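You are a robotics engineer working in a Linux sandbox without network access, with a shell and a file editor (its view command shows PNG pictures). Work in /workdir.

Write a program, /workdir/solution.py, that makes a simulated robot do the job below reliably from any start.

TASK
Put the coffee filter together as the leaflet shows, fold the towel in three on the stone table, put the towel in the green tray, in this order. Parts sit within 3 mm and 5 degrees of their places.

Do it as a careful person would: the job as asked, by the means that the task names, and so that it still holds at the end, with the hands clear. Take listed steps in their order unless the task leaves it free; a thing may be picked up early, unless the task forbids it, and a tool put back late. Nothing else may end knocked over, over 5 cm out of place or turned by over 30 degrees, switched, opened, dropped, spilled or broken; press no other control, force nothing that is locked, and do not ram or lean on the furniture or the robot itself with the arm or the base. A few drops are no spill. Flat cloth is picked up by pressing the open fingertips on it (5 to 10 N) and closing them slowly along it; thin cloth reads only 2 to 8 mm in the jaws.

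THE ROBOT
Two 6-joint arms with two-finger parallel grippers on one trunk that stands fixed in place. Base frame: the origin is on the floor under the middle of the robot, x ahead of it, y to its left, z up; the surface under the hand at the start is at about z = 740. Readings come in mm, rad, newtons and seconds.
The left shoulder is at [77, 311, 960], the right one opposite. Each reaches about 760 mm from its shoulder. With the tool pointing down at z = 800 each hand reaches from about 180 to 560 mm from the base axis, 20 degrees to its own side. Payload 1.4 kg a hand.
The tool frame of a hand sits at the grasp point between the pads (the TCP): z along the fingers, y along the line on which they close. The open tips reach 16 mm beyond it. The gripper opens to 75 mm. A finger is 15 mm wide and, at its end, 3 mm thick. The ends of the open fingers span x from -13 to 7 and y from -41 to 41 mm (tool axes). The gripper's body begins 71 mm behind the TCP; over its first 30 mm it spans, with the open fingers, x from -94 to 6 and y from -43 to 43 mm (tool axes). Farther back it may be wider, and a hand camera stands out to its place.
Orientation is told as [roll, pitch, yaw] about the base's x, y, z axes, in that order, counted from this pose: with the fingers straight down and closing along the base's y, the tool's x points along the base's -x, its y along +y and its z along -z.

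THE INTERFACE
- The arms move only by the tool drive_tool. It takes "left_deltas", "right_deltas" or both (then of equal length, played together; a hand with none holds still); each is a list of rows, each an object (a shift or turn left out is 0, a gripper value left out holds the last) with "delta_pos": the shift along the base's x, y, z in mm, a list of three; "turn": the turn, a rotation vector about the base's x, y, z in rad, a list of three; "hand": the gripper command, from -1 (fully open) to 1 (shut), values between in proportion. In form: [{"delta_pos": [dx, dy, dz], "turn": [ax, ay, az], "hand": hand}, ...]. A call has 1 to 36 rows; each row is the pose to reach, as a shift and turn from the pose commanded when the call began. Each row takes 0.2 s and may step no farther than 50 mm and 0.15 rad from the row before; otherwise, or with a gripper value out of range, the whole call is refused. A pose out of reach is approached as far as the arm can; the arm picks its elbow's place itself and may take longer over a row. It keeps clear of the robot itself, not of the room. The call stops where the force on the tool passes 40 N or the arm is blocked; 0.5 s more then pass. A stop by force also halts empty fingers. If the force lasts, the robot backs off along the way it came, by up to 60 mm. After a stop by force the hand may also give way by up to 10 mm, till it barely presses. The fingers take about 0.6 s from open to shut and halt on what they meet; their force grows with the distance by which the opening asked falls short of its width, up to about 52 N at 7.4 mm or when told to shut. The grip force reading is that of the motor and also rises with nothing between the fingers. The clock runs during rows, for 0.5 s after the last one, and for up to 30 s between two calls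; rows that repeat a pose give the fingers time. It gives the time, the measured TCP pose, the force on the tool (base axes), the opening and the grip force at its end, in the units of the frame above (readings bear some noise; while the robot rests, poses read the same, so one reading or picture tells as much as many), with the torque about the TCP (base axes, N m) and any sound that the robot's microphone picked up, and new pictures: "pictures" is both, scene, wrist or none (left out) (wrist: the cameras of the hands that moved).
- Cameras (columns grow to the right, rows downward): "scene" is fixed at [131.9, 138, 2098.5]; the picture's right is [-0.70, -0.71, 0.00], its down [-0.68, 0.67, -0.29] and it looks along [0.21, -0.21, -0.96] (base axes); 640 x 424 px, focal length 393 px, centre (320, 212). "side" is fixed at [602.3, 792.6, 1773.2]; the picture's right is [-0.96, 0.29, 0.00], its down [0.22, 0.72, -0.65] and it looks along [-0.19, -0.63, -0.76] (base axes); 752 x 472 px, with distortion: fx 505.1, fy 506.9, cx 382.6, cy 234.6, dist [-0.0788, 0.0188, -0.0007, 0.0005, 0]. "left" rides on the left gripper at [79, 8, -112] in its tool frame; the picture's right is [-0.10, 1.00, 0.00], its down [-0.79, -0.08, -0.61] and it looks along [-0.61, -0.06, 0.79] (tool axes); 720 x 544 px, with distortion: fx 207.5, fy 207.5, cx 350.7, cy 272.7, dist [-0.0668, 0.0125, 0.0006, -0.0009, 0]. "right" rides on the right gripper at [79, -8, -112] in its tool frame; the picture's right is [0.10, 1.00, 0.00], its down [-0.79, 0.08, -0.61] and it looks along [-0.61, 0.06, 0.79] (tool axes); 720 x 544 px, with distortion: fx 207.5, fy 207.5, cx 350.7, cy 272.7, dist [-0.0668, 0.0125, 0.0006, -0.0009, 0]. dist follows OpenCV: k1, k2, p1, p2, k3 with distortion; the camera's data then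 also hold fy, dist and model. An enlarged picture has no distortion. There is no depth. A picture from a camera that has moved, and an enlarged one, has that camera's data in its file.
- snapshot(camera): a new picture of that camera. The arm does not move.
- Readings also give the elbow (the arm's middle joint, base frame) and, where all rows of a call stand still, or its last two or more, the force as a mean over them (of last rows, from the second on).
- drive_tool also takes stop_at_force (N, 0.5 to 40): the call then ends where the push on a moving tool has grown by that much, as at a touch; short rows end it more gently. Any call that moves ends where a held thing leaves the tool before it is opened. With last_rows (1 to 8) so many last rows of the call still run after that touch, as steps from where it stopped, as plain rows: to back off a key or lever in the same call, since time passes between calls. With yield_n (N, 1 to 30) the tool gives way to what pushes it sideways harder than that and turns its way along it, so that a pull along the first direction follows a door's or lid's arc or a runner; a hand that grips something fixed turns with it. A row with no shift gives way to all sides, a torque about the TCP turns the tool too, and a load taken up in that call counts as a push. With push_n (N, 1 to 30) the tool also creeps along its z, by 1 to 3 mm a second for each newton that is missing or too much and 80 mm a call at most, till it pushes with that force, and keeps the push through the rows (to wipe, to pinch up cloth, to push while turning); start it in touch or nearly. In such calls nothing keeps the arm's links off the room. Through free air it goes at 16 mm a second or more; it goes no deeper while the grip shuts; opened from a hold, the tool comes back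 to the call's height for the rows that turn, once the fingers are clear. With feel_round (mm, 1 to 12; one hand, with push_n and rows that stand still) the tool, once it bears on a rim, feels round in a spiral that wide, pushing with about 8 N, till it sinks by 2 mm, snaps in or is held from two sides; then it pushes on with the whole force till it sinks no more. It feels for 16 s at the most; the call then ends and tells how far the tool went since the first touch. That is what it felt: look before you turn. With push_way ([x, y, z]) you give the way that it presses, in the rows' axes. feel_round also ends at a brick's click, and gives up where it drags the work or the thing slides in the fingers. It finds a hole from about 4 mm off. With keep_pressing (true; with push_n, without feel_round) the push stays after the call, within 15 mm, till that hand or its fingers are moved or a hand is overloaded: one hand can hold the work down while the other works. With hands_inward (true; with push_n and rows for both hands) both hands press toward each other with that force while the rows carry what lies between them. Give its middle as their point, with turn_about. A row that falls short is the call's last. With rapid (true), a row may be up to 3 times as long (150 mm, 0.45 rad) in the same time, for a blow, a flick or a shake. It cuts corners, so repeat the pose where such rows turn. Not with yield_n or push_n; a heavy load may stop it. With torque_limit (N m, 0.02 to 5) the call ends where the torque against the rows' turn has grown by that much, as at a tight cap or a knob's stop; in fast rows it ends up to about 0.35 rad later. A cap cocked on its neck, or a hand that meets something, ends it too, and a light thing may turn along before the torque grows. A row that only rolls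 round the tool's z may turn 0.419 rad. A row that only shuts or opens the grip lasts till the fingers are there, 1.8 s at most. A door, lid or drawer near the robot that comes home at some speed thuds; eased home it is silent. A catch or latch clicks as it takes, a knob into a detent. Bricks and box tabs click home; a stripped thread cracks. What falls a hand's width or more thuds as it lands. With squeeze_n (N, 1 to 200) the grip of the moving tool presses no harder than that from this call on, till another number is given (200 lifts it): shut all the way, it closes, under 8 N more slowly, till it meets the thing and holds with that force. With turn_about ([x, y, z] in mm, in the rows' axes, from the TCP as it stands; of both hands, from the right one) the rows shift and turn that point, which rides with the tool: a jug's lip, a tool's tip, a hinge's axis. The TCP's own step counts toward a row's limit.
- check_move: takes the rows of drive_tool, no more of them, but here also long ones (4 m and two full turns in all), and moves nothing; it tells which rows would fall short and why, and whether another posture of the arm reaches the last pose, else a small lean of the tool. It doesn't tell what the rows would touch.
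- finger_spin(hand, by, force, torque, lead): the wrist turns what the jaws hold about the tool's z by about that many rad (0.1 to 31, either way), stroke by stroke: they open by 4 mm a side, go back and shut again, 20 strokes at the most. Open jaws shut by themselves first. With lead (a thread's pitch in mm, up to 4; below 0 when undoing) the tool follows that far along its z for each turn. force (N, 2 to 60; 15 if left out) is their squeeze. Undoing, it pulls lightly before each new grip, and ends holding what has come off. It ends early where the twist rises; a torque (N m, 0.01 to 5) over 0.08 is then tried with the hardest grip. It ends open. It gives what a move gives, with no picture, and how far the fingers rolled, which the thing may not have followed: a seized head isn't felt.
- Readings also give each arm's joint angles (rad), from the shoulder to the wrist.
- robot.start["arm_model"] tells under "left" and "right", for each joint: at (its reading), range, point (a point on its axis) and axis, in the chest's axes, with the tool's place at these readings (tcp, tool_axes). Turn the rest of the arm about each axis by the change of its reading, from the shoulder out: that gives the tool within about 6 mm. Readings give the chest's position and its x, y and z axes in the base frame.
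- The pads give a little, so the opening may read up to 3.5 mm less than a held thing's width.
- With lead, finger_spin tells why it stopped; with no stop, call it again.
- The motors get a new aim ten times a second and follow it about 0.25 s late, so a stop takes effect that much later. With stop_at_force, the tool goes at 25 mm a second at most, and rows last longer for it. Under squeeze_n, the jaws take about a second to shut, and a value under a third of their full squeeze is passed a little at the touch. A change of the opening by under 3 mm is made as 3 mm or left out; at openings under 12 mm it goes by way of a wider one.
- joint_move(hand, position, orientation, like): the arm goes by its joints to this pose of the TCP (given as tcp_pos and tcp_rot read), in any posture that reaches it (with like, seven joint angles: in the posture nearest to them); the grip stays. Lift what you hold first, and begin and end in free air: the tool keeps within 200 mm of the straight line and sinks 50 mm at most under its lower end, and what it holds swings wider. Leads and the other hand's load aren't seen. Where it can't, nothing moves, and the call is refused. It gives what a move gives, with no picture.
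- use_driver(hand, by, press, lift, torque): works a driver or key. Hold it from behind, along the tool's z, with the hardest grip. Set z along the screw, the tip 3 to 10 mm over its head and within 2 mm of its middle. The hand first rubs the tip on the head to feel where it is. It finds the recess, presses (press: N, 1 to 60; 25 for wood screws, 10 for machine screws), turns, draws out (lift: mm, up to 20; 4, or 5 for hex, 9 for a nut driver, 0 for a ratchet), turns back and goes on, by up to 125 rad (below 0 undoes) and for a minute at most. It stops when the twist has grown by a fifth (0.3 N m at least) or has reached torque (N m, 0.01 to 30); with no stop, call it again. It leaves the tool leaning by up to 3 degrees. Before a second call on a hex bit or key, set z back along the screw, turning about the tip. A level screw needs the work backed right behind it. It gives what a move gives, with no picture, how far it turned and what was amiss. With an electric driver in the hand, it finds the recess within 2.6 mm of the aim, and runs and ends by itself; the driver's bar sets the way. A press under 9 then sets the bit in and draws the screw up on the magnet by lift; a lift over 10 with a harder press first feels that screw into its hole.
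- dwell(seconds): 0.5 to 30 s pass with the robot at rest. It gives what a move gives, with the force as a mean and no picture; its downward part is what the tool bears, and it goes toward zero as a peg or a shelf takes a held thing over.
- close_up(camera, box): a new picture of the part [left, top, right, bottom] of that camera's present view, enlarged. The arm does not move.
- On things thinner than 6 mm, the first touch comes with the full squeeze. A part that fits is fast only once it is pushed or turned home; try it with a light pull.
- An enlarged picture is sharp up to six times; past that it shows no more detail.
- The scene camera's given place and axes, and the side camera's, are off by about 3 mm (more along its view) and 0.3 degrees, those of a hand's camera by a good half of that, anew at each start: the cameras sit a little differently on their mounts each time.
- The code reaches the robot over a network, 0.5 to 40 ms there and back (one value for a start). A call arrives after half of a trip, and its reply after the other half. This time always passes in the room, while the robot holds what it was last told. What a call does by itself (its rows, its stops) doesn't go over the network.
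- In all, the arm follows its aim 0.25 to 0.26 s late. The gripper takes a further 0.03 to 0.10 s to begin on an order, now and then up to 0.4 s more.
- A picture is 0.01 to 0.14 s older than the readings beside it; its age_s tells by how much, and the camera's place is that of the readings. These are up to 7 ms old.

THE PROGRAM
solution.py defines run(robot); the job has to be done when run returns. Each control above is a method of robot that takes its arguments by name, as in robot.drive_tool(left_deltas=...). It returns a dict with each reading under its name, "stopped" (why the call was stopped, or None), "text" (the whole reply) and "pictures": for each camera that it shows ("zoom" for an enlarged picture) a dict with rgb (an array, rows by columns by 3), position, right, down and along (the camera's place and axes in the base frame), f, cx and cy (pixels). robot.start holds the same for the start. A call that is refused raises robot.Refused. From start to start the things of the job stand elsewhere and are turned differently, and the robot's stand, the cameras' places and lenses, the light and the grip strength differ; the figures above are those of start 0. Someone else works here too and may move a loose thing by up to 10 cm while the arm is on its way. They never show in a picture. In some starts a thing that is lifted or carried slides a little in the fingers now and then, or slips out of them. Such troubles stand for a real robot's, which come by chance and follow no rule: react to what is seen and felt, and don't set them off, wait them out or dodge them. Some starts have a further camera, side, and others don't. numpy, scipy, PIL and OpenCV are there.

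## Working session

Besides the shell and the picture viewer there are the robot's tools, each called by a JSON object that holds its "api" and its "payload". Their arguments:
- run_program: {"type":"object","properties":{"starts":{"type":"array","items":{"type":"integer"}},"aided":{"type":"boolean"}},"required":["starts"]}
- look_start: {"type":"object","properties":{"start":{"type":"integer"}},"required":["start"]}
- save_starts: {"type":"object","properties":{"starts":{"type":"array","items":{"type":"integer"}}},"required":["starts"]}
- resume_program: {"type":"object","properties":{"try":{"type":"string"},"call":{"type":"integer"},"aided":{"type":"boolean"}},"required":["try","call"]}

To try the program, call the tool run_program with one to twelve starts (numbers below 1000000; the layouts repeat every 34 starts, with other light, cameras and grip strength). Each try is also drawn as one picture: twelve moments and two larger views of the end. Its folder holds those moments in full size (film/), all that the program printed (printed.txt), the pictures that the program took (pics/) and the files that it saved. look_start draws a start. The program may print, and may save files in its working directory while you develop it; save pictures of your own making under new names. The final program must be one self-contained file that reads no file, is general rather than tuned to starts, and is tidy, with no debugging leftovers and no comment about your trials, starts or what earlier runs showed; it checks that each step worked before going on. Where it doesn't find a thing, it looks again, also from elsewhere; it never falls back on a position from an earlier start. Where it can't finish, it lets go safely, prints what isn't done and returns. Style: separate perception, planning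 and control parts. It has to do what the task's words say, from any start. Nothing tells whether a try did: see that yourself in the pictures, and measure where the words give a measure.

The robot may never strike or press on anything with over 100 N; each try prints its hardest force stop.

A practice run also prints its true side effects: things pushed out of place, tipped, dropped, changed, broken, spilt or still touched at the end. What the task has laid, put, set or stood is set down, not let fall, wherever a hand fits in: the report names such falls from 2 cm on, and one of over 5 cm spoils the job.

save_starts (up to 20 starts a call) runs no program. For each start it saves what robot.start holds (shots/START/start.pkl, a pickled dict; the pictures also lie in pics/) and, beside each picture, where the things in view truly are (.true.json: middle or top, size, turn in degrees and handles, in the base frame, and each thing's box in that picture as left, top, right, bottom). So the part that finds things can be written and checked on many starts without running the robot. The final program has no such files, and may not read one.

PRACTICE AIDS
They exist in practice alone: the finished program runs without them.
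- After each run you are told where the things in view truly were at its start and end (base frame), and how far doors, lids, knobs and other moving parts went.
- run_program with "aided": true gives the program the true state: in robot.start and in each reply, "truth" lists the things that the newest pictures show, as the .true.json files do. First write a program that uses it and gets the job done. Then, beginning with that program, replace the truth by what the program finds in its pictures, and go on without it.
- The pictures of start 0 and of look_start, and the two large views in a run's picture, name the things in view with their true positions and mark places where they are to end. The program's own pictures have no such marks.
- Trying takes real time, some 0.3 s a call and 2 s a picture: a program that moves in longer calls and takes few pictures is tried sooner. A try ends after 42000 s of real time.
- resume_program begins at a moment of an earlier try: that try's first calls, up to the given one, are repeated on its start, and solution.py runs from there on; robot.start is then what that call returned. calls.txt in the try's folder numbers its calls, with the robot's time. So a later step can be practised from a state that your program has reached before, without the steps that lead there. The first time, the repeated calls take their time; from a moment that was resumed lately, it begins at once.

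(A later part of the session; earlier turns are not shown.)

```bash
cd /workdir; cat src/e_towel.py
```

```text
# ======================================================================== perception: the towel

STRIPE_INSET, FIRST_LINES = 21.5, (52.0, 57.5)


def towel_pattern(a, b, first):
    """The towel's redness a mm in from a long edge and b mm in from a short one, given the first cross line."""
    lines = np.maximum(soft((4 - abs(wrap(a - 20, 40))) / 4), soft((4 - abs(wrap(b - first, 40))) / 4) * (b > 30))
    stripe = soft((7.5 - abs(b - STRIPE_INSET)) / 4)
    return np.maximum(0.52 * lines, stripe) * soft(a / 4) * soft(b / 4)


def redness(view, points, table=None):
    """How red the picture is at a map of points 1.5 mm apart, with broad red faces such as wood left out."""
    colours = Colours(view, table, 1.0)
    red = sample((colours.red + 0.4 * colours.blue) * soft((colours.relative[..., 0] - 0.25) / 0.15),
                 view.pixels(points))
    wood = cv2.dilate(cv2.morphologyEx((red > 0.14).astype(np.uint8), cv2.MORPH_OPEN, disc(15)), disc(4))
    return np.where(wood, 0, red).astype(np.float32)


def towel_mask(red, hidden=False):
    """The patch of a redness map that the towel's lines cover; hidden parts may join its pieces."""
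    lines = cv2.morphologyEx((red > 0.3).astype(np.uint8), cv2.MORPH_OPEN, np.ones((2, 2), np.uint8))
    closed = cv2.morphologyEx(np.pad(lines, 25), cv2.MORPH_CLOSE, disc(19))[25:-25, 25:-25] > 0
    pieces = [blob & closed for blob in blobs(closed | hidden)] + [closed & False]
    return ndimage.binary_fill_holes(max(pieces, key=lambda piece: red[piece].sum()))


def find_towel(view, middle, table, ignore):
    """The middle and the radius of the towel in a picture that may blur its lines, or None."""
    points = Grid(middle, 520, 1.5).points()
    points = points[towel_mask(1.8 * redness(view, at(points, TABLE_Z + 2), table) * ~ignore(points))]
    if len(points) < 1500:
        return None
    middle, radius = cv2.minEnclosingCircle(points.astype(np.float32))
    return np.array(middle), radius


def hang_length(view, tip, table):
    """How far the towel hangs below the fingertips, in a picture from the side."""
    aside, drop = np.meshgrid(np.arange(-120, 121, 1.5), np.arange(0, 500, 1.5))
    points = at(tip[:2] + aside[..., None] * left_of(unit((tip - view.position)[:2])), tip[2] - drop)
    return float(drop[towel_mask(redness(view, points, table))].max(initial=0))


def steps_from(mask, cell):
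    """For each cell of a mask, the length in cells of the way to it from one of them."""
    steps, reached = np.zeros(mask.shape), np.zeros(mask.shape, np.uint8)
    reached[cell] = 1
    kernels = [cv2.getStructuringElement(shape, (3, 3)) for shape in (cv2.MORPH_CROSS, cv2.MORPH_RECT)]
    for count in itertools.count(1):
        grown = cv2.dilate(reached, kernels[count % 2]) & mask
        if np.array_equal(grown, reached):
            return steps
        steps[grown > reached], reached = count, grown


class Edge:
    """A place on the towel's outline, with the way out of the cloth there.

    breadth tells how blunt the outline is. At the end of a stripe, corner tells how well the pattern fits
    that of a flat corner, and body is the way from the short edge into the cloth.
    """

    def __init__(self, point, outward, breadth=55.0, corner=None, body=None, layers=1):
        self.point, self.outward, self.breadth, self.layers = np.array(point, float), unit(outward), breadth, layers
        self.striped, self.corner, self.body = corner is not None, corner or 0.0, body

    @property
    def flat(self):
        return self.corner > 0.66


class Stripe:
    """A visible piece of a dark stripe: its middle line, its ends on the outline, and how many ends are hidden."""

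    def __init__(self, line, ends, hidden):
        self.ends, self.hidden, self.middle = ends, hidden, line.mean(axis=0)
        self.direction = np.linalg.svd(line - self.middle, full_matrices=False)[2][0]
        self.span = np.sort((line - self.middle) @ self.direction)[[0, -1]]
        self.length = float(np.ptp(self.span))
        self.bend = float(np.percentile(abs((line - self.middle) @ left_of(self.direction)), 90))


class Hem:
    """A short edge that lies straight: a frame in its middle that points out of the cloth, and its visible corners.

    flaw is how much of its length is missing, as where a corner is turned over.
    """

    def __init__(self, stripe, cloth):
        outward = left_of(stripe.direction) * np.sign(left_of(stripe.direction) @ (stripe.middle - cloth.middle))
        frame = Rect(stripe.middle + STRIPE_INSET * outward, angle_of(outward), 0, 0)
        along, across = frame.local(cloth.points).T
        self.overhang, self.corners, sides, self.flaw = float(along.max()), {}, [], 0.0
        for end in stripe.ends:
            sign = np.sign(end.outward @ frame.across)
            sides.append(sign * np.max(sign * across[abs(along + 72) < 30], initial=0))
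            self.flaw += max(sign * (sides[-1] - frame.local(end.point)[1]) - 4, 0) + 10 * (not end.flat)
            self.corners[SIDES[int(sign < 0)]] = Edge(end.point, sign * frame.across, 55.0, end.corner, -outward)
        if len(sides) == 1:
            sides.append(sides[0] - np.sign(sides[0]) * TOWEL_WIDTH)
        self.flaw += max(TOWEL_WIDTH - 12 - np.ptp(sides), 0)
        self.frame = Rect(frame.point(0, np.mean(sides)), frame.angle, 0, np.ptp(sides))


class Cloth:
    """The towel as a picture shows it, mapped onto the table.

    ignore and hidden tell for points on the table where the towel cannot lie, and where it cannot be seen.
    """

    def __init__(self, view, middle, half, table, ignore, hidden):
        self.grid = Grid(middle, half, 1.5)
        points = self.grid.points()
        self.red = redness(view, at(points, TABLE_Z + 2), table) * ~ignore(points)
        self.hidden = hidden(points) | ~view.sees(at(points, TABLE_Z), 3)
        self.mask = towel_mask(self.red, self.hidden)
        self.points, self.area = points[self.mask], self.mask.sum() * self.grid.step ** 2
        self.stripes, self.corners, self.tips, self.hems = [], [], [], []
        if self.area > 3000:
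            self.middle = self.points.mean(axis=0)
            self.stripes = [self.stripe_along(line) for line in self.dark_lines()]
            self.corners = [end for stripe in self.stripes for end in stripe.ends if end.flat or end.breadth < 60]
            self.hems = [Hem(stripe, self) for stripe in self.stripes if stripe.ends and stripe.bend < 16
                         and len(stripe.ends) + stripe.hidden == 2 and stripe.length > 215 - 75 * stripe.hidden]
            self.tips = self.outline_tips()

    def is_whole(self):
        """Whether all of the outline is in view."""
        unseen = np.pad(self.hidden[1:-1, 1:-1], 1, constant_values=True)
        return not (cv2.dilate(self.mask.astype(np.uint8), disc(6)) & unseen).any()

    def fold_flaw(self):
        """By how many mm the outline and the upper stripe miss those of the towel folded in three."""
        if not self.stripes:
            return np.inf
        box, stripe = self.box(), max(self.stripes, key=lambda stripe: stripe.length)
        ends = abs(box.local(stripe.middle + np.outer(stripe.span, stripe.direction)))
        return max(abs(box.length - TOWEL_WIDTH) - 6, abs(box.width - THIRD) - 2, box.width - self.area / box.length - 10,
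                   np.linalg.norm(ends - [box.length / 2 - 6, box.width / 2 - STRIPE_INSET], axis=1).max() - 6)

    def box(self):
        """The smallest rectangle round the towel."""
        middle, size, angle = cv2.minAreaRect(self.points.astype(np.float32))
        return Rect(middle, np.radians(angle) + np.pi / 2 * (size[1] > size[0]), max(size), min(size))

    def values(self, image, xy):
        xy = np.asarray(xy, float)
        return sample(image.astype(np.float32), self.grid.cells(xy.reshape(-1, xy.shape[-2], 2))).reshape(xy.shape[:-1])

    def dark_lines(self):
        """The middle line of each visible piece of the dark stripes."""
        dark = cv2.morphologyEx((self.mask & (self.red > 0.76)).astype(np.uint8), cv2.MORPH_OPEN, disc(1))
        for piece in blobs(dark):
            window = ndimage.find_objects(piece.astype(int))[0]
            mask, xy = piece[window].astype(np.uint8), self.grid.points()[window]
            if mask.sum() * self.grid.step ** 2 < 220:
                break
            steps = steps_from(mask, tuple(np.argwhere(mask)[0]))
            steps = steps_from(mask, np.unravel_index(steps.argmax(), steps.shape)) // 4
            line = np.array([xy[(steps == k) & (mask > 0)].mean(axis=0) for k in range(int(steps.max()) + 1)])
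            if len(line) >= 6:
                yield line[2:-2]
            else:
                middle = xy[mask > 0].mean(axis=0)
                yield middle + np.outer([-1, 1], np.linalg.svd(xy[mask > 0] - middle, full_matrices=False)[2][0])

    def stripe_along(self, line):
        points, ends, hidden = [line], [], 0
        for path in (line, line[::-1]):
            outward = unit(path[0] - path[min(8, len(path) - 1)])
            ray = path[0] + np.outer(np.arange(120), outward)
            dark, rim = np.argmax(self.values(self.red, ray) < 0.55), np.argmin(self.values(self.mask, ray) > 0.5)
            points.append(ray[[dark]])
            if rim - dark < (75 if len(line) > 25 else 25):
                end = self.corner_at(ray[dark if rim - dark < 8 else rim - 2], outward)
                if self.values(self.hidden, ray[:rim + 15]).any() and end.corner < 0.8:
                    hidden += 1
                else:
                    ends.append(end)
        return Stripe(np.concatenate(points), ends, hidden)

    def near(self, point):
        """The cloth round a point, and how broad it is there."""
        points = self.points[np.linalg.norm(self.points - point, axis=1) < 45]
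        return points, len(points) * self.grid.step ** 2 / 45

    def pattern_fit(self, point, outward, size):
        """How well a square of this size fits a corner's pattern, with the stripe ending at the point.

        Also gives the side of the stripe on which the cloth then lies.
        """
        a, b = (v.ravel() for v in np.meshgrid(np.arange(3.0, size, 2.5), np.r_[3:11:2.5, 33:size:2.5]))
        patterns = np.array([unit(red - red.mean()) for red in (towel_pattern(a, b, first) for first in FIRST_LINES)])
        poses = list(itertools.product((1, -1), np.arange(-0.2, 0.21, 3.5 / size), (-4, -2, 0, 2, 4), (-2, 0, 2)))
        hand, turn, inward, aside = np.array(poses, float).T[..., None]
        out = heading(angle_of(outward) + turn)
        xy = point - out * (a + inward)[..., None] + left_of(out) * (hand * (b - STRIPE_INSET + aside))[..., None]
        red = np.minimum(self.values(self.red, xy), 0.6)
        red -= red.mean(axis=1, keepdims=True)
        scores = (red @ patterns.T).max(axis=1) / (np.linalg.norm(red, axis=1) + 0.2)
        return float(scores.max()), left_of(outward) * hand[scores.argmax(), 0]

    def corner_at(self, point, outward):
        return Edge(point, outward, max(self.near(point)[1], 40), *self.pattern_fit(point, outward, 68))

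    def uncovered(self, corner):
        """How far the pattern runs on from a corner unbroken by another layer, from 0 to 1."""
        return self.pattern_fit(corner.point, corner.outward, 130)[0]

    def corner_near(self, point):
        """The corner that was seen at this point before, or None."""
        corners = [end for stripe in self.stripes for end in stripe.ends
                   if norm(end.point - point) < (70 if end in self.corners else 35)]
        return max(corners, key=lambda edge: edge.corner - norm(edge.point - point) / 200, default=None)

    def tip(self, direction):
        """The place that stands out farthest this way: a flat corner if one lies there."""
        point = self.points[np.argmax(self.points @ direction)]
        corners = [edge for edge in self.corners if edge.flat and norm(edge.point - point) < 42]
        if corners:
            return max(corners, key=lambda edge: edge.corner)
        points, breadth = self.near(point)
        return Edge(point, point - points.mean(axis=0), breadth)

    def outline_tips(self):
        """The places that stand out farthest, all round, as far as they are in plain view."""
        tips = []
        for tip in map(self.tip, heading(np.arange(16) * np.pi / 8)):
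            in_view = tip.flat or not self.values(self.hidden, tip.point + 15 * heading(np.arange(8) * np.pi / 4)).any()
            if in_view and all(norm(tip.point - other.point) > 35 for other in tips):
                tips.append(tip)
        return tips
```

```bash
cd /workdir; cat src/m_towel_job.py
```

```text
# ======================================================================== the job: the towel

class TowelJob:
    """Open the towel, fold it in three and lay it in the tray.

    The towel is opened by going from hold to hold. Hung from one hand, its lowest point is a corner;
    laid from two corners, it shows the others; laid from the corners of a short edge, it lies flat.
    """

    def __init__(self, bench):
        self.bench, self.rig = bench, bench.rig
        self.hands = ClothHands(bench)
        self.planner = TowelPlanner(bench.room, self.rig)
        self.span, self.ages = NARROW, dict.fromkeys(SIDES, 0)
        self.by_hem, self.folded, self.refusals, self.errand = False, False, 0, None

    def run(self):
        troubles = 0
        for _ in range(120):
            self.hands.open_empty()
            held = self.hands.holding()
            try:
                if (self.from_table, self.from_one_hand, self.from_both_hands)[len(held)]():
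                    return
            except Failure:
                self.put_down()
                troubles += 1
                if troubles > 12:
                    raise
        self.put_down()
        raise Failure("the towel does not come to lie right")

    # ---- looking

    def off_limits(self, xy):
        room = self.bench.room
        return (room.table.distance(xy) > 40) | (room.board.distance(xy) < 4)

    def look(self, camera, middle, half):
        """The cloth round a place, in an enlarged picture."""
        view = self.rig.close_up(camera, at(middle + half * heading(np.arange(16) * np.pi / 8), TABLE_Z))
        arms = [arm for side, arm in self.rig.arms.items() if side != camera]
        return Cloth(view, middle, half, self.bench.table_colours[camera], self.off_limits,
                     lambda xy: behind_arms(arms, view.position, xy))

    def overviews(self):
        """Pictures of the table: from the scene camera with the hands parked, then from each hand."""
        self.bench.park()
        view = self.rig.picture("scene")
        if self.bench.find_again(view) and not self.errand:
            self.planner = TowelPlanner(self.bench.room, self.rig)
        self.planner.room = self.bench.room
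        yield "scene", view
        for side in SIDES:
            self.go(self.planner.lookouts(side, self.planner.lane.point(-THIRD, 0)), 45.0, best_tilt=0.35)
            yield side, self.rig.picture(side)
            self.bench.park([side])

    def survey(self):
        """The whole towel, wherever it lies."""
        for camera, view in self.overviews():
            place = find_towel(view, self.bench.table.middle, self.bench.table_colours[camera], self.off_limits)
            cloth = place and self.look(camera, place[0], max(place[1], 110) + 65)
            if cloth and cloth.tips:
                if camera == "scene" and not cloth.is_whole():
                    side = min(SIDES, key=lambda side: norm(self.hands.tip(side)[:2] - cloth.middle))
                    self.go(self.planner.asides(side), best_tilt=0.35)
                    cloth = self.look(camera, cloth.middle, 260.0)
                    self.bench.park()
                return cloth
        raise Failure("the towel is not to be seen")

    def accepts(self, flaw):
        """Whether a flaw of so many mm will do. Each refusal makes the next verdict a little milder."""
        good = flaw < 14 + 6 * self.refusals
        self.refusals += not good
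        return good

    # ---- handling

    def go(self, choices, step=40.0, **options):
        """Follow the first of these ways that is clear."""
        self.hands.carry(self.planner.first_fit(choices, step), step, **options)

    def take(self, pinches):
        """Pinch, trying a hand that misses once more; lets go of all if one stays empty."""
        held = self.hands.pinch(pinches)
        missed = {side: pinch.deeper() for side, pinch in pinches.items() if side not in held}
        if missed:
            self.hands.let_go(missed)
            held += self.hands.pinch(missed)
        for side, pinch in pinches.items():
            self.ages[side] = 0
            if side not in held:
                self.planner.missed.append(pinch.edge.point)
        if len(held) < len(pinches):
            self.hands.let_go(pinches)
        self.span, self.by_hem = NARROW, False
        return len(held) == len(pinches)

    def both_hold(self):
        return len(self.hands.holding()) == 2

    def put_down(self):
        """Lower what the hands still hold to the table and let go."""
        sides = self.hands.holding()
        if sides:
            middle = np.mean([self.hands.tip(side)[:2] for side in sides], axis=0)
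            ways = ({side: [self.hands.stance(side) * [1, 1, 0, 1, 1]
                            + stance(share * (self.planner.lane.point(-130, 0) - middle), TABLE_Z + height, 0)]
                     for side in sides} for height in (25, 70, 140) for share in (1.0, 0.6, 0.3, 0.0))
            way = next((way for way in ways if self.planner.fits(way, 40.0)), None)
            if way:
                self.hands.carry(way)
            self.hands.let_go(sides)

    def lift(self):
        """Lift the towel with both hands till it hangs; tells whether both still hold it."""
        stances = {side: self.hands.stance(side) for side in SIDES}
        self.go(self.planner.gathers(stances, TABLE_Z + hang_depth(self.span) + 25, max(self.span - 20, NARROW)))
        return self.both_hold()

    def stretch(self):
        """Draw the hanging towel taut; tells whether both hands still hold it."""
        planner, hands = self.planner, self.hands
        along, aside = planner.lane.local(hands.tip("left") / 2 + hands.tip("right") / 2)
        for span in np.arange(self.span, 460, 24):
            way = planner.abreast([(along, aside, TABLE_Z + hang_depth(self.span) + 25, span)])
            if not self.both_hold() or not planner.fits(way):
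                break
            hands.carry(way)
            if hands.tension() > 3.2:
                break
        self.span = max(hands.span() - 5, NARROW)
        return self.both_hold()

    def lay(self):
        spans = np.arange(self.span - 18 * (self.span > SHORT_SPAN), NARROW - 1, -50)[:3]
        self.go(itertools.chain(*map(self.planner.lays, spans)))
        self.ages = {side: 0 if self.span > TOWEL_LENGTH + 10 else age + 1 for side, age in self.ages.items()}
        return self.both_hold()

    def turn_back(self):
        """Turn the end that hangs from the hands back on to the towel and let go."""
        lane, hands = self.planner.lane, self.hands
        end = -THIRD - Pinch.INSET - 12
        hands.carry({side: [stance(lane.point(along, lane.local(hands.tip(side))[1]), TABLE_Z + height, lane.angle)
                            for along, height in ((end - 65, 85), (end - 35, 42), (end, 12))] for side in SIDES}, 30.0)
        hands.smooth_out()

    def fold(self):
        """Lay the towel away from the robot and, if its near edge lies well, fold it; tells whether it has."""
        planner, hands = self.planner, self.hands
        self.go(planner.forward_lays(self.span), best_tilt=0.5)
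        hem = self.both_hold() and planner.hem(self.look("scene", planner.lane.point(-130, 0), 240.0), -1)
        if hem and self.accepts(hem.flaw):
            hands.carry(planner.zigzag(hem, self.span), (40.0, 25.0, 25.0, 25.0, 20.0), best_tilt=0.5)
            self.folded = self.both_hold()
            hands.smooth_out()
        return self.folded

    # ---- the next step, by how the towel is held

    def from_table(self):
        """Go on with the towel as it lies; tells whether the job is done."""
        cloth, planner = self.survey(), self.planner
        self.folded = self.folded and cloth.fold_flaw() < 34
        if self.folded and planner.room.tray.distance(cloth.points).max() > 4:
            return self.into_tray(planner.packet(cloth))
        if self.errand and not lies_at(planner.room.tray, self.errand.home, 15):
            return self.slide_tray(self.errand.home)
        if self.folded:
            return True
        if self.errand:
            self.errand, self.planner = None, TowelPlanner(self.bench.room, self.rig)
        hem = planner.hem(cloth, 1)
        pinches = planner.side_pinches(hem.corners, hem.frame.angle) if hem else {}
        if len(pinches) == 2:
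            if self.take(pinches):
                self.span, self.by_hem = max(self.hands.span() - 4, NARROW), self.accepts(hem.flaw)
        elif self.take(pinches or dict([planner.first_pinch(cloth)])) and pinches:
            self.go([planner.hem_pull(*pinches.popitem())], 20.0)
            self.hands.let_go(self.hands.holding())
        return False

    def from_one_hand(self):
        """Let the towel hang, lay its lower end out and take that with the other hand."""
        planner, hands = self.planner, self.hands
        side, = hands.holding()
        other = OTHER[side]
        self.bench.park([other])
        first, last = planner.tail_line(side)
        hands.carry({side: [hands.raised(side, TABLE_Z + 160)] + planner.through(side, [(first, CORNER_HANG_Z)])[side]})
        if not hands.holding([side]):
            return
        self.rig.stand({other: [0.0]})
        view = self.rig.close_up(other, around(hands.tip(side) - [0, 0, 300], 190))
        length = float(np.clip(hang_length(view, hands.tip(side), self.bench.table_colours[other]) - 20, 200, 430))
        keep = length > 340
        hands.carry(planner.through(side, [(first, TABLE_Z + length + 25),
                                           (first + 0.3 * (last - first), TABLE_Z + length - 35),
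                                           (last, TABLE_Z + max(length - 235, 30))] + [(last, TABLE_Z + 30)] * (not keep)))
        if not keep:
            hands.let_go([side])
            self.bench.park([side])
        spot = first + 0.25 * (last - first)
        self.go(planner.lookouts(other, spot), 45.0, openings={other: FULL_OPENING}, best_tilt=0.35)
        cloth = self.look(other, spot, 180.0)
        pinch = cloth.tips and planner.pinch_at(other, cloth.tip(unit(first - last)), hands.stance(side) if keep else None)
        if pinch:
            self.take({other: pinch})
            self.span = length - 60 if keep else NARROW
        elif keep:
            self.bench.park([other])
            hands.carry(planner.through(side, [(last, TABLE_Z + 30)]))
            hands.let_go([side])

    def from_both_hands(self):
        """Fold the towel if it hangs by a whole hem. Otherwise lay it out, for a better hold."""
        by_hem, self.by_hem = self.by_hem, False
        if not self.lift() or by_hem and (self.fold() or not self.both_hold() or not self.lift()):
            return
        if (by_hem or self.stretch()) and self.lay():
            cloth = self.look("scene", self.planner.lane.point(-90, 0), 260.0)
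            if self.span < SHORT_SPAN and self.planner.hem(cloth, 1):
                self.turn_back()
            else:
                self.change_hold(cloth)

    def change_hold(self, cloth):
        """Let go with one hand and take a corner that lies free with it."""
        planner, hands = self.planner, self.hands
        self.go(planner.leans({side: hands.stance(side) for side in SIDES}))
        side, pinch = (planner.next_pinch(cloth, {side: hands.stance(side) for side in SIDES}, self.ages)
                       or (max(SIDES, key=self.ages.get), None))
        hands.let_go([side])
        corner = pinch and self.look(side, pinch.edge.point, 170.0).corner_near(pinch.edge.point)
        pinch = corner and planner.pinch_at(side, corner, hands.stance(OTHER[side]))
        if pinch:
            self.take({side: pinch})

    def slide_tray(self, goal):
        self.hands.slide(self.errand.way(self.planner, goal))
        self.bench.slabs["tray"] = np.r_[goal.middle, goal.angle]

    def into_tray(self, packet):
        """Bring the tray up behind the folded towel or, once it is there, draw the towel in."""
        tray = self.planner.room.tray
        self.errand = self.errand or TrayErrand(tray, packet)
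        dock = self.errand.dock(packet, self.planner.room.board)
        if not lies_at(tray, dock, 22) and tray.distance(packet.middle) > 0:
            return self.slide_tray(dock)
        pinches, ways = self.planner.draw_in(packet)
        if len(pinches) < 2:
            self.folded = False
        elif self.take(pinches):
            self.hands.carry(ways, 20.0)
            self.hands.smooth_out(TRAY_FLOOR_Z + 2)
```

```bash
cd /workdir; cat src/fb_plan_towel.py src/fc_plan_tray.py src/k_cloth.py
```

```text
# ======================================================================== planning: the towel

THIRD = TOWEL_LENGTH / 3
CORNER_HANG_Z, HEM_HANG_Z = TABLE_Z + 470, TABLE_Z + TOWEL_LENGTH + 5
NEAR, NARROW, SHORT_SPAN = -2 * THIRD, 195.0, TOWEL_WIDTH + 25
OTHER = {"left": "right", "right": "left"}


def hang_depth(span):
    """How far the towel hangs from two corners held this far apart."""
    return TOWEL_LENGTH if span < SHORT_SPAN else TOWEL_LENGTH * TOWEL_WIDTH / (span + 45)


class Pinch:
    """A pinch at the towel's outline.

    The inner finger lands on the cloth and stays there; the outer one lands beside the cloth, a little
    lower, and sweeps the edge up against it. A narrow tip is taken between both fingers.
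    """

    GAP, BITE, INSET = 8.0, 28.0, 16.0

    def __init__(self, edge, yaw):
        self.edge, self.yaw = edge, yaw
        jaws = left_of(heading(yaw))
        if abs(edge.outward @ jaws) < 0.6:
            self.width, self.roll, self.sweep, self.xy = 62.0, 0.0, np.zeros(2), edge.point - 28 * edge.outward
        else:
            outer, thick = np.sign(edge.outward @ jaws), edge.layers > 1
            bite = self.BITE if edge.flat else 42.0 if thick else 40.0
            self.width, self.roll = self.GAP + bite, -outer * (0.22 if thick else 0.06)
            self.sweep = -outer * jaws * self.width / 2 * (edge.flat or thick)
            self.xy = edge.point - outer * jaws * (bite - self.GAP) / 2
            if edge.flat:
                self.xy = self.xy - edge.body * (STRIPE_INSET - self.INSET)

    def shifted(self, way):
        other = copy.copy(self)
        other.xy = self.xy + way
        return other

    def deeper(self):
        """The pinch for another try, farther into the cloth."""
        return self.shifted(-(6 if self.edge.flat else 12) * self.edge.outward)

    def at(self, z):
        return stance(self.xy, z, self.yaw, self.roll)

    def way(self):
        return [self.at(z) for z in (TRAVEL_Z, TABLE_Z + 45, TABLE_Z + 8)]


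class TowelPlanner:
    """Chooses where to take the towel, and its ways over the lane between the tray and the board."""

    def __init__(self, room, rig):
        self.room, self.rig, self.arms = room, rig, rig.arms
        self.missed = []
        self.lane = self.find_lane()

    def fits(self, ways, step=np.inf, gap=-np.inf):
        route = Route(self.room, self.arms, ways, step)
        return route.lack <= 0 and route.arm_gap > gap and (
            step == np.inf or route.arm_gap > 100 or self.rig.is_clear(route.paths()))

    def abreast(self, places, lane=None):
        """Ways of both hands side by side through places (along, aside, z, span)."""
        lane = lane or self.lane
        return {side: [stance(lane.point(along, aside + arm.sign * span / 2), z, lane.angle)
                       for along, aside, z, span in places] for side, arm in self.arms.items()}

    def through(self, side, places):
        """A way of one hand through places (xy, z), facing away from its shoulder."""
        return {side: [stance(xy, z, self.arms[side].kinematics.bearing(xy)) for xy, z in places]}

    def first_fit(self, choices, step=np.inf):
        ways = next((ways for ways in choices if self.fits(ways, step)), None)
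        if ways is None:
            raise Failure("the hands have no room to lay the towel")
        return ways

    def find_lane(self):
        """The roomiest strip for the towel; its middle is where the far edge is to lie."""
        table, lanes = self.room.table, []
        along = np.arange(-2 * THIRD - 20, 21, 20.0)
        for far, aside, turn in itertools.product(range(45, 130, 20), range(-150, 151, 10), (0, -0.08, 0.08)):
            lane = Rect(table.point(far, aside), table.angle + turn, 0, 0)
            points = lane.point(along, 0 * along)
            lane.width = 2 * min(self.room.tray.distance(points).min(), self.room.board.distance(points).min())
            if lane.width > TOWEL_WIDTH + 20:
                drawback = 0.25 * abs(lane.middle[1]) + 200 * abs(turn) + 0.3 * abs(far - 85)
                lanes.append((min(lane.width, 400) - drawback - max(lane.middle[0] - 575, 0), lane))
        span = NARROW
        places = (45, 0, HEM_HANG_Z, span), (10, 0, TABLE_Z, span + 40), (-2 * THIRD, 0, TABLE_Z, span)
        for _, lane in sorted(lanes, key=by_worth, reverse=True)[:150]:
            if self.fits(self.abreast(places, lane)):
                return lane
        raise Failure("there is no free place on the table that both hands reach")

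    def pinches(self, side, edge, exact=False):
        """The pinches that this hand can make at an edge, the best first."""
        arm, found = self.arms[side], []
        bearing = arm.kinematics.bearing(edge.point)
        slants = {0: 0.0} if exact or edge.flat else {0: 0.0, 0.5: 0.5, -0.5: 0.5}
        if edge.flat and not exact:
            slants[0.5 * np.sign(edge.outward @ left_of(edge.body))] = 0.4
        if edge.breadth < 36 and not edge.flat:
            slants = {np.pi / 2: 0.0, np.pi / 2 + 0.4: 0.3, np.pi / 2 - 0.4: 0.3, 0: 0.6}
        for slant, flip in itertools.product(slants, (0, np.pi)):
            pinch = Pinch(edge, bearing + wrap(angle_of(edge.outward) - np.pi / 2 + slant + flip - bearing))
            fingers = pinch.xy + np.outer([-1, 1], left_of(heading(pinch.yaw))) * (pinch.width / 2 + 5)
            astride = np.ptp(np.sign(self.room.tray.distance(fingers))) > 0
            if abs(pinch.yaw - bearing) < 2.0 and self.room.finger_space(fingers).min() > 5 and not astride:
                route = Route(self.room, self.arms, {side: [pinch.at(TABLE_Z)]}, np.inf)
                if route.lack <= 0:
                    tilt = route.tilts[side][-1]
                    skid = 22 * max(tilt - 0.15, 0) * heading(pinch.yaw)
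                    found.append((tilt + slants[slant] + 0.2 * abs(pinch.yaw - bearing), pinch.shifted(-skid)))
        return [pinch for _, pinch in sorted(found, key=by_worth)]

    def pinch_at(self, side, edge, other=None):
        """The best pinch at an edge, or None. With the other hand's stance, one from which both can lift."""
        for pinch in self.pinches(side, edge):
            if self.fits({side: pinch.way()}, 60.0, 30.0) and (other is None or any(
                    map(self.fits, self.gathers({side: pinch.at(TABLE_Z), OTHER[side]: other}, HEM_HANG_Z, 215)))):
                return pinch
        return None

    def first_pinch(self, cloth):
        """The hand and the pinch most likely to take the towel by one corner alone."""
        def worth(choice):
            side, edge = choice
            striped = any(norm(corner.point - edge.point) < 40 for corner in cloth.corners)
            far = norm(edge.point - self.arms[side].kinematics.base)
            return (edge.flat + 0.4 * striped - edge.breadth / 40 + norm(edge.point - cloth.middle) / 150
                    - max(far - 520, 0) / 200 + 0.2 * (side == "left")
                    - sum(norm(edge.point - point) < 30 for point in self.missed))

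        for side, edge in sorted(itertools.product(SIDES, cloth.tips), key=worth, reverse=True):
            pinch = self.pinch_at(side, edge)
            if pinch:
                return side, pinch
        raise Failure("no hand can take the towel where it lies")

    def hem(self, cloth, sense):
        """A short edge that shows whole and points away from the robot (sense 1) or toward it (-1), or None."""
        return next((hem for hem in cloth.hems
                     if sense * hem.frame.along @ self.lane.along > 0.8 and hem.overhang < 40), None)

    def side_pinches(self, edges, yaw):
        """The pinches that can be made together at the towel's left and right edges, with both hands facing one way."""
        pinches = {side: pinch for side, edge in edges.items() for pinch in self.pinches(side, edge, True)
                   if abs(wrap(pinch.yaw - yaw)) < 0.1}
        ways = {side: pinch.way() + [pinch.shifted(pinch.sweep).at(TABLE_Z)] for side, pinch in pinches.items()}
        return pinches if ways and self.fits(ways, 60.0) else {}

    def hem_pull(self, side, pinch):
        """The way on which one hand draws a hem by its corner to its place in the lane."""
        goal = self.lane.point(-20, self.arms[side].sign * (TOWEL_WIDTH / 2 - Pinch.BITE))
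        return {side: [stance(goal, TABLE_Z + 14, self.lane.angle)]}

    def gathers(self, stances, z, span):
        """Ways from these stances up and round till the hands stand abreast; they differ in when the hands turn."""
        left, right = (stances[side] for side in SIDES)
        middle, apart = (left + right)[:2] / 2, (left - right)[:2]
        turn = wrap(self.lane.angle + np.pi / 2 - angle_of(apart))
        level = max(left[2], right[2], TABLE_Z + 170)
        shares = (0.0, 0.2, 0.4, 0.6, 0.8, 1.0)
        for aside, *timing in itertools.product((0, -40, 40), *[(1.0, 0.3, 3.0)] * 2):
            ways = {}
            for (side, start), power in zip(stances.items(), timing):
                spread = self.arms[side].sign * unit(apart) * np.clip(NARROW - norm(apart), 0, 30) / 2
                ways[side] = [np.r_[start[:2] + spread, max(start[2], TABLE_Z + 70), start[3:]]]
                for u in shares:
                    width = max(norm(apart) + u * u * (span - norm(apart)), min(norm(apart) + 30 + 150 * u, NARROW))
                    half = heading(angle_of(apart) + u * turn) * width / 2
                    xy = middle + u * (self.lane.point(-90, aside) - middle) + self.arms[side].sign * half
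                    yaw = start[3] + u ** power * (self.lane.angle - start[3])
                    ways[side].append(stance(xy, level + u * (z - level), yaw, (1 - u) * start[4]))
            yield ways

    def lays(self, span):
        """Ways that lay the towel toward the robot from two holds this far apart."""
        depth = hang_depth(span)
        nears = NEAR + np.arange(-25 * (span < SHORT_SPAN), 61, 28)
        for near, low, aside, far in itertools.product(nears, (40, 100),
                                                       (0, -30, 30, -60, -90, -120), (130, 90, 45, 0)):
            yield self.abreast([(far, aside, TABLE_Z + depth + 20, span),
                                (near, aside, TABLE_Z + max(depth - 270, low), span)])

    def forward_lays(self, span):
        """Ways that lay the towel away from the robot, hanging by a short edge."""
        for length, near in itertools.product((360, 330, 300), range(-300, -149, 20)):
            yield self.abreast([(near, 0, HEM_HANG_Z + 15, span), (near + length, 0, TABLE_Z + 110, span)])

    @staticmethod
    def zigzag(hem, span):
        """The ways that fold the towel back to its near hem and forward again, a third each time."""
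        frame = Rect(hem.frame.middle, hem.frame.angle + np.pi, 0, 0)
        places = (THIRD + 10, 228), (-5, 105), (35, 85), (80, 42), (THIRD - Pinch.INSET, 12)
        return {side: [stance(frame.point(along, sign * span / 2), TABLE_Z + height, wrap(frame.angle))
                       for along, height in places] for side, sign in zip(SIDES, (1, -1))}

    def leans(self, stances):
        """Ways in which the hands keep their holds but lean and turn outward, to leave room between them."""
        for leans in itertools.product((0.45, 0.25, 0.0), (-0.45, -0.25, 0.0)):
            yield {side: [np.r_[stances[side][:3], self.lane.angle + lean, -lean]] for side, lean in zip(SIDES, leans)}

    def lookouts(self, side, xy):
        """Places from which a free hand sees the table round a point."""
        arm = self.arms[side]
        for aside, back in ((40, 0), (80, 20), (120, 50), (160, 90), (200, 130)):
            spot = xy + arm.sign * aside * self.lane.across - back * heading(arm.kinematics.bearing(xy))
            yield self.through(side, [(spot, TRAVEL_Z)])

    def asides(self, side):
        """Places over the robot's stand where a hand is swung outward, farther out of the scene camera's view."""
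        arm = self.arms[side]
        return (self.through(side, [(arm.kinematics.base + 135 * heading(arm.sign * swing), TABLE_Z + 280)])
                for swing in (1.4, 1.1, 0.8, 0.25))

    def tail_line(self, side):
        """Where one hand can let the towel hang, and where to it then draws it, away from the other hand."""
        arm, lines = self.arms[side], []
        for along, aside, angle in itertools.product(range(-160, 41, 40), range(-150, 61, 30), np.arange(1.4, 3, 0.25)):
            first = self.lane.point(along, arm.sign * aside)
            last = first + 285 * heading(self.lane.angle + arm.sign * angle)
            points = np.linspace(first, last, 7)
            space = min(self.room.floor_space(points[:5]).min() + 20, self.room.post_space(points).min() - 50,
                        -self.room.table.distance(last) - 10)
            reach = max(norm(first - self.arms[OTHER[side]].kinematics.base), norm(first - arm.kinematics.base) - 90)
            lines.append((2 * min(space, 100) - max(reach - 470, 0) - 20 * abs(angle - 2.1), first, last))
        for _, first, last in sorted(lines, key=by_worth, reverse=True)[:80]:
            if self.fits(self.through(side, [(first, CORNER_HANG_Z), (last, TABLE_Z + 250), (last, TABLE_Z + 30)])):
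                return first, last
        raise Failure("there is no room to draw the towel out")

    def next_pinch(self, cloth, stances, ages):
        """With the towel laid out from both hands: the hand that is to take a new corner and its pinch, or None.

        Best is a corner of the upper layer that shares a short edge with the one in the other hand.
        A hold that has come to nothing several times may be on several layers, and is given up.
        """
        def worth(choice):
            side, edge = choice
            way = stances[OTHER[side]][:2] - edge.point
            partners = unit(way) @ edge.outward < -0.85 and abs(norm(way) - TOWEL_WIDTH + 50) < 70
            return partners + edge.corner + 2 * uncovered[edge] + 0.1 * ages[side] + norm(way) / 800

        uncovered = {edge: cloth.uncovered(edge) for edge in cloth.corners
                     if min(norm(edge.point - hold[:2]) for hold in stances.values()) > 100}
        sides = [side for side in SIDES if ages[OTHER[side]] < max(3, ages[side] + 1)]
        for side, edge in sorted(itertools.product(sides, uncovered), key=worth, reverse=True):
            pinch = self.pinch_at(side, edge, stances[OTHER[side]])
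            if pinch:
                return side, pinch
        return None

    def packet(self, cloth):
        """The rectangle of the folded towel, with its length pointing left and its width toward the robot."""
        box = cloth.box()
        return Rect(box.middle, self.lane.angle + np.pi / 2 + wrap(box.angle - self.lane.angle - np.pi / 2, np.pi),
                    box.length, box.width)

    def draw_in(self, packet):
        """The pinches at the far corners of the folded towel, and the ways that draw it over the rim into the tray.

        The bottom layer hangs on the fold that is held, and nothing leaves the ground by more than the rim needs.
        """
        tray = self.room.tray
        tray = Rect(tray.middle, packet.angle + wrap(tray.angle - packet.angle, np.pi), *TRAY_SIZE)
        edges = {side: Edge(packet.point(arm.sign * packet.length / 2, 24 - packet.width / 2), arm.sign * packet.along,
                            layers=3) for side, arm in self.arms.items()}
        pinches, ways = self.side_pinches(edges, packet.angle - np.pi / 2), {}
        for side, pinch in pinches.items():
            first = pinch.xy + pinch.sweep
            last = tray.point(packet.local(first)[0], packet.local(edges[side].point)[1] - 4)
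            ways[side] = [stance(first + share * (last - first), TABLE_Z + height, pinch.yaw, (1 - share) * pinch.roll)
                          for share, height in ((0.04, 40), (0.25, 54), (0.75, 48), (1.0, 16))]
        return pinches, ways


# ======================================================================== planning: the tray

class TrayErrand:
    """The tray's trip round the far right corner of the folded towel to just beyond it, and home again.

    Only there do both hands reach it. The right hand slides it by its left rim, which comes to face the towel.
    """

    GAP = 28.0

    def __init__(self, tray, packet):
        self.home = Rect(tray.middle, packet.angle - np.pi / 2 + wrap(tray.angle - packet.angle + np.pi / 2, np.pi),
                         *TRAY_SIZE)
        self.pivot = packet.point(-packet.length / 2, -packet.width / 2)

    def dock(self, packet, board):
        """The tray's place beyond the towel, shifted to the right as far as the board asks."""
        for aside in range(0, 81, 10):
            dock = Rect(packet.point(-aside, -packet.width / 2 - self.GAP - TRAY_SIZE[1] / 2), packet.angle, *TRAY_SIZE)
            if board.distance(dock.outline()).min() > 18:
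                break
        return dock

    def courses(self, tray, goal):
        """Series of places that lead the tray to a goal; they differ in how far ahead it is at half the turn."""
        mean = self.home.angle + np.pi / 4
        start = Rect(tray.middle, mean + wrap(tray.angle - mean, np.pi), *TRAY_SIZE)
        first, last = start.local(self.pivot), goal.local(self.pivot)
        halfways = [(along, TRAY_SIZE[1] / 2 + self.GAP) for along in (0, 30, -30, 60, -60, 90)]
        for halfway in halfways if abs(goal.angle - start.angle) > 0.6 else [(first + last) / 2]:
            pivots = np.r_[np.linspace(first, halfway, 5), np.linspace(halfway, last, 5)[1:]]
            yield [Rect(Rect(self.pivot, angle, 0, 0).point(*-pivot), angle, *TRAY_SIZE)
                   for angle, pivot in zip(np.linspace(start.angle, goal.angle, 9), pivots)]

    def way(self, planner, goal):
        """The stances of the hand that slides the tray to a goal with the least tilt."""
        room, choices = planner.room, []
        for course in self.courses(room.tray, goal):
            rims = np.array([place.outline() for place in course])
            space = np.min([25 - room.table.distance(rims), room.board.distance(rims), room.post_space(rims) - 10])
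            for grip in (0, -40, -80, 40, -120) if space > 5 else ():
                way = [stance(place.point(grip, TRAY_SIZE[1] / 2 - 1.5), TRAY_FLOOR_Z + 6, place.angle) for place in course]
                route = Route(room, planner.arms, {"right": way}, np.inf)
                if route.lack <= 0:
                    choices.append((abs(route.tilts["right"]).max() + abs(grip) / 300 - min(space, 45) / 100, way))
        for _, way in sorted(choices, key=by_worth):
            if planner.fits({"right": [at_height(way[0], TRAVEL_Z)] + way}, 60.0):
                return way
        raise Failure("the hand has no room to slide the tray")


def lies_at(place, goal, tolerance):
    """Whether a rectangle stands within so many mm of another all round."""
    return goal.distance(place.corners()).max() < tolerance


# ======================================================================== control: cloth

class ClothHands:
    """Pinching and carrying cloth."""

    WIDE = 45.0

    def __init__(self, bench):
        self.bench, self.rig, self.arms = bench, bench.rig, bench.rig.arms

    def tip(self, side):
        position, axes = self.arms[side].pose
        return position + axes @ FINGERTIP

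    def stance(self, side):
        roll, _, yaw = angles_of(self.arms[side].aim[1])
        return stance(self.tip(side), self.tip(side)[2], yaw, roll)

    def raised(self, side, z):
        """The hand's stance, at this height if that is higher."""
        return at_height(self.stance(side), max(self.tip(side)[2], z))

    def span(self):
        return norm(self.tip("left") - self.tip("right"))

    def tension(self):
        """The pull between the hands, as the swing joints feel it, which have the least friction."""
        swings = {side: left_of(heading(arm.kinematics.bearing(self.tip(side)))) for side, arm in self.arms.items()}
        shares = np.array([swings[side] @ unit(self.tip(OTHER[side]) - self.tip(side))[:2] for side in SIDES])
        return shares @ [swings[side] @ self.arms[side].force[:2] for side in SIDES] / (shares @ shares)

    def holding(self, sides=SIDES):
        return [side for side in sides if 0.25 < self.arms[side].opening < 28]

    def carry(self, ways, step=40.0, openings=None, best_tilt=0.1, **options):
        """Follow the ways, also after the cloth has slipped; tells whether the hands got to the ends."""
        route = Route(self.bench.room, self.arms, ways, step, best_tilt)
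        if route.lack > Route.MARGIN:
            raise Failure("there is no clear way for the hands")
        paths = route.paths(openings)
        for _ in range(4):
            if self.rig.play(paths, **options):
                return True
            if self.rig.stopped or not self.rig.cut_short:
                break
            gaps = sum(np.linalg.norm([p for p, _, _ in path] - self.arms[side].pose[0], axis=1)
                       for side, path in paths.items())
            paths = {side: path[int(gaps.argmin()):] for side, path in paths.items()}
        return False

    def press(self, widths, shifts, squeeze):
        """Press the fingertips down while the fingers go through these openings."""
        for _ in range(4):
            self.rig.stand(widths, shifts, push_n=7.0, push_way=[0, 0, -1], squeeze_n=squeeze)
            if not self.rig.cut_short:
                break
            widths, shifts = {side: [0.0, 0.0] for side in widths}, None

    def close(self, pinches):
        """Close the fingers slowly along the cloth, and harder where it has not yet folded up between them."""
        self.rig.settle({side: self.arms[side].aim for side in pinches}, 2.0, 1)
        shares = np.r_[np.zeros(8), np.linspace(0, 1, 8)]
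        self.press({side: pinch.width * (1 - shares) for side, pinch in pinches.items()},
                   {side: np.outer(np.r_[shares[1:], 1], at(pinch.sweep, 0)) for side, pinch in pinches.items()}, 15.0)
        stiff = [side for side, pinch in pinches.items() if self.arms[side].opening > 8 or pinch.edge.layers > 1]
        if stiff:
            self.press({side: [0.0] * 2 for side in stiff}, None, 32.0)

    def pinch(self, pinches):
        """Make the pinches; gives the hands that then hold cloth."""
        if not self.carry({side: pinch.way() for side, pinch in pinches.items()}, (45.0, 40.0, 14.0),
                          {side: pinch.width for side, pinch in pinches.items()}):
            self.rig.stand({side: [self.WIDE] for side in pinches})
            return []
        self.close(pinches)
        return self.holding(pinches)

    def open_empty(self):
        """Open the hands that are shut on nothing, or on too little to be felt."""
        sides = [side for side in SIDES if self.arms[side].opening <= 0.25]
        if sides:
            self.rig.stand({side: [self.WIDE] * 2 for side in sides})

    def smooth_out(self, floor=TABLE_Z):
        """Loosen both grips and wipe outward over the edges, as far as there is room, so that the cloth unrolls."""
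        apart, ways = unit((self.tip("left") - self.tip("right"))[:2]), {}
        for side, arm in self.arms.items():
            here = self.stance(side)
            points = here[:2] + np.outer(np.arange(12, 58), arm.sign * apart)
            reach = np.argmax(np.r_[self.bench.room.finger_space(points), -1] < 0)
            ways[side] = [stance(here[:2] + arm.sign * min(out, reach) * apart, floor + height, *here[3:])
                          for out, height in ((4, 8), (38, 8), (45, 30))]
        self.rig.stand({side: [14.0] * 2 for side in SIDES})
        self.carry(ways, 12.0)
        self.let_go(SIDES, 20.0)

    def slide(self, way):
        """Take the tray by its rim with the right hand, slide it along a way and let go."""
        arm, width = self.arms["right"], 20.0
        self.carry({"right": [at_height(way[0], z) for z in (TRAVEL_Z, TRAY_RIM_Z + 12)]}, (45.0, 35.0), {"right": width})
        self.rig.settle({"right": arm.aim}, 1.5, 2)
        try:
            if self.carry({"right": way[:1]}, 10.0, stop_at_force=14.0):
                self.rig.stand({"right": [0.0] * 2}, squeeze_n=35.0)
                self.carry({"right": [at_height(place, place[2] + 2) for place in way]}, 25.0)
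        finally:
            self.let_go(["right"], width)

    def let_go(self, sides, width=WIDE):
        """Open the fingers so far, draw them up and open them wide."""
        self.rig.stand({side: [width] * 2 for side in sides})
        ways = {side: [self.raised(side, z) for z in (self.tip(side)[2] + 25, TRAVEL_Z)] for side in sides}
        self.rig.play(Route(self.bench.room, self.arms, ways, (15.0, 45.0)).paths())
        if width < self.WIDE:
            self.rig.stand({side: [self.WIDE] * 2 for side in sides})
```

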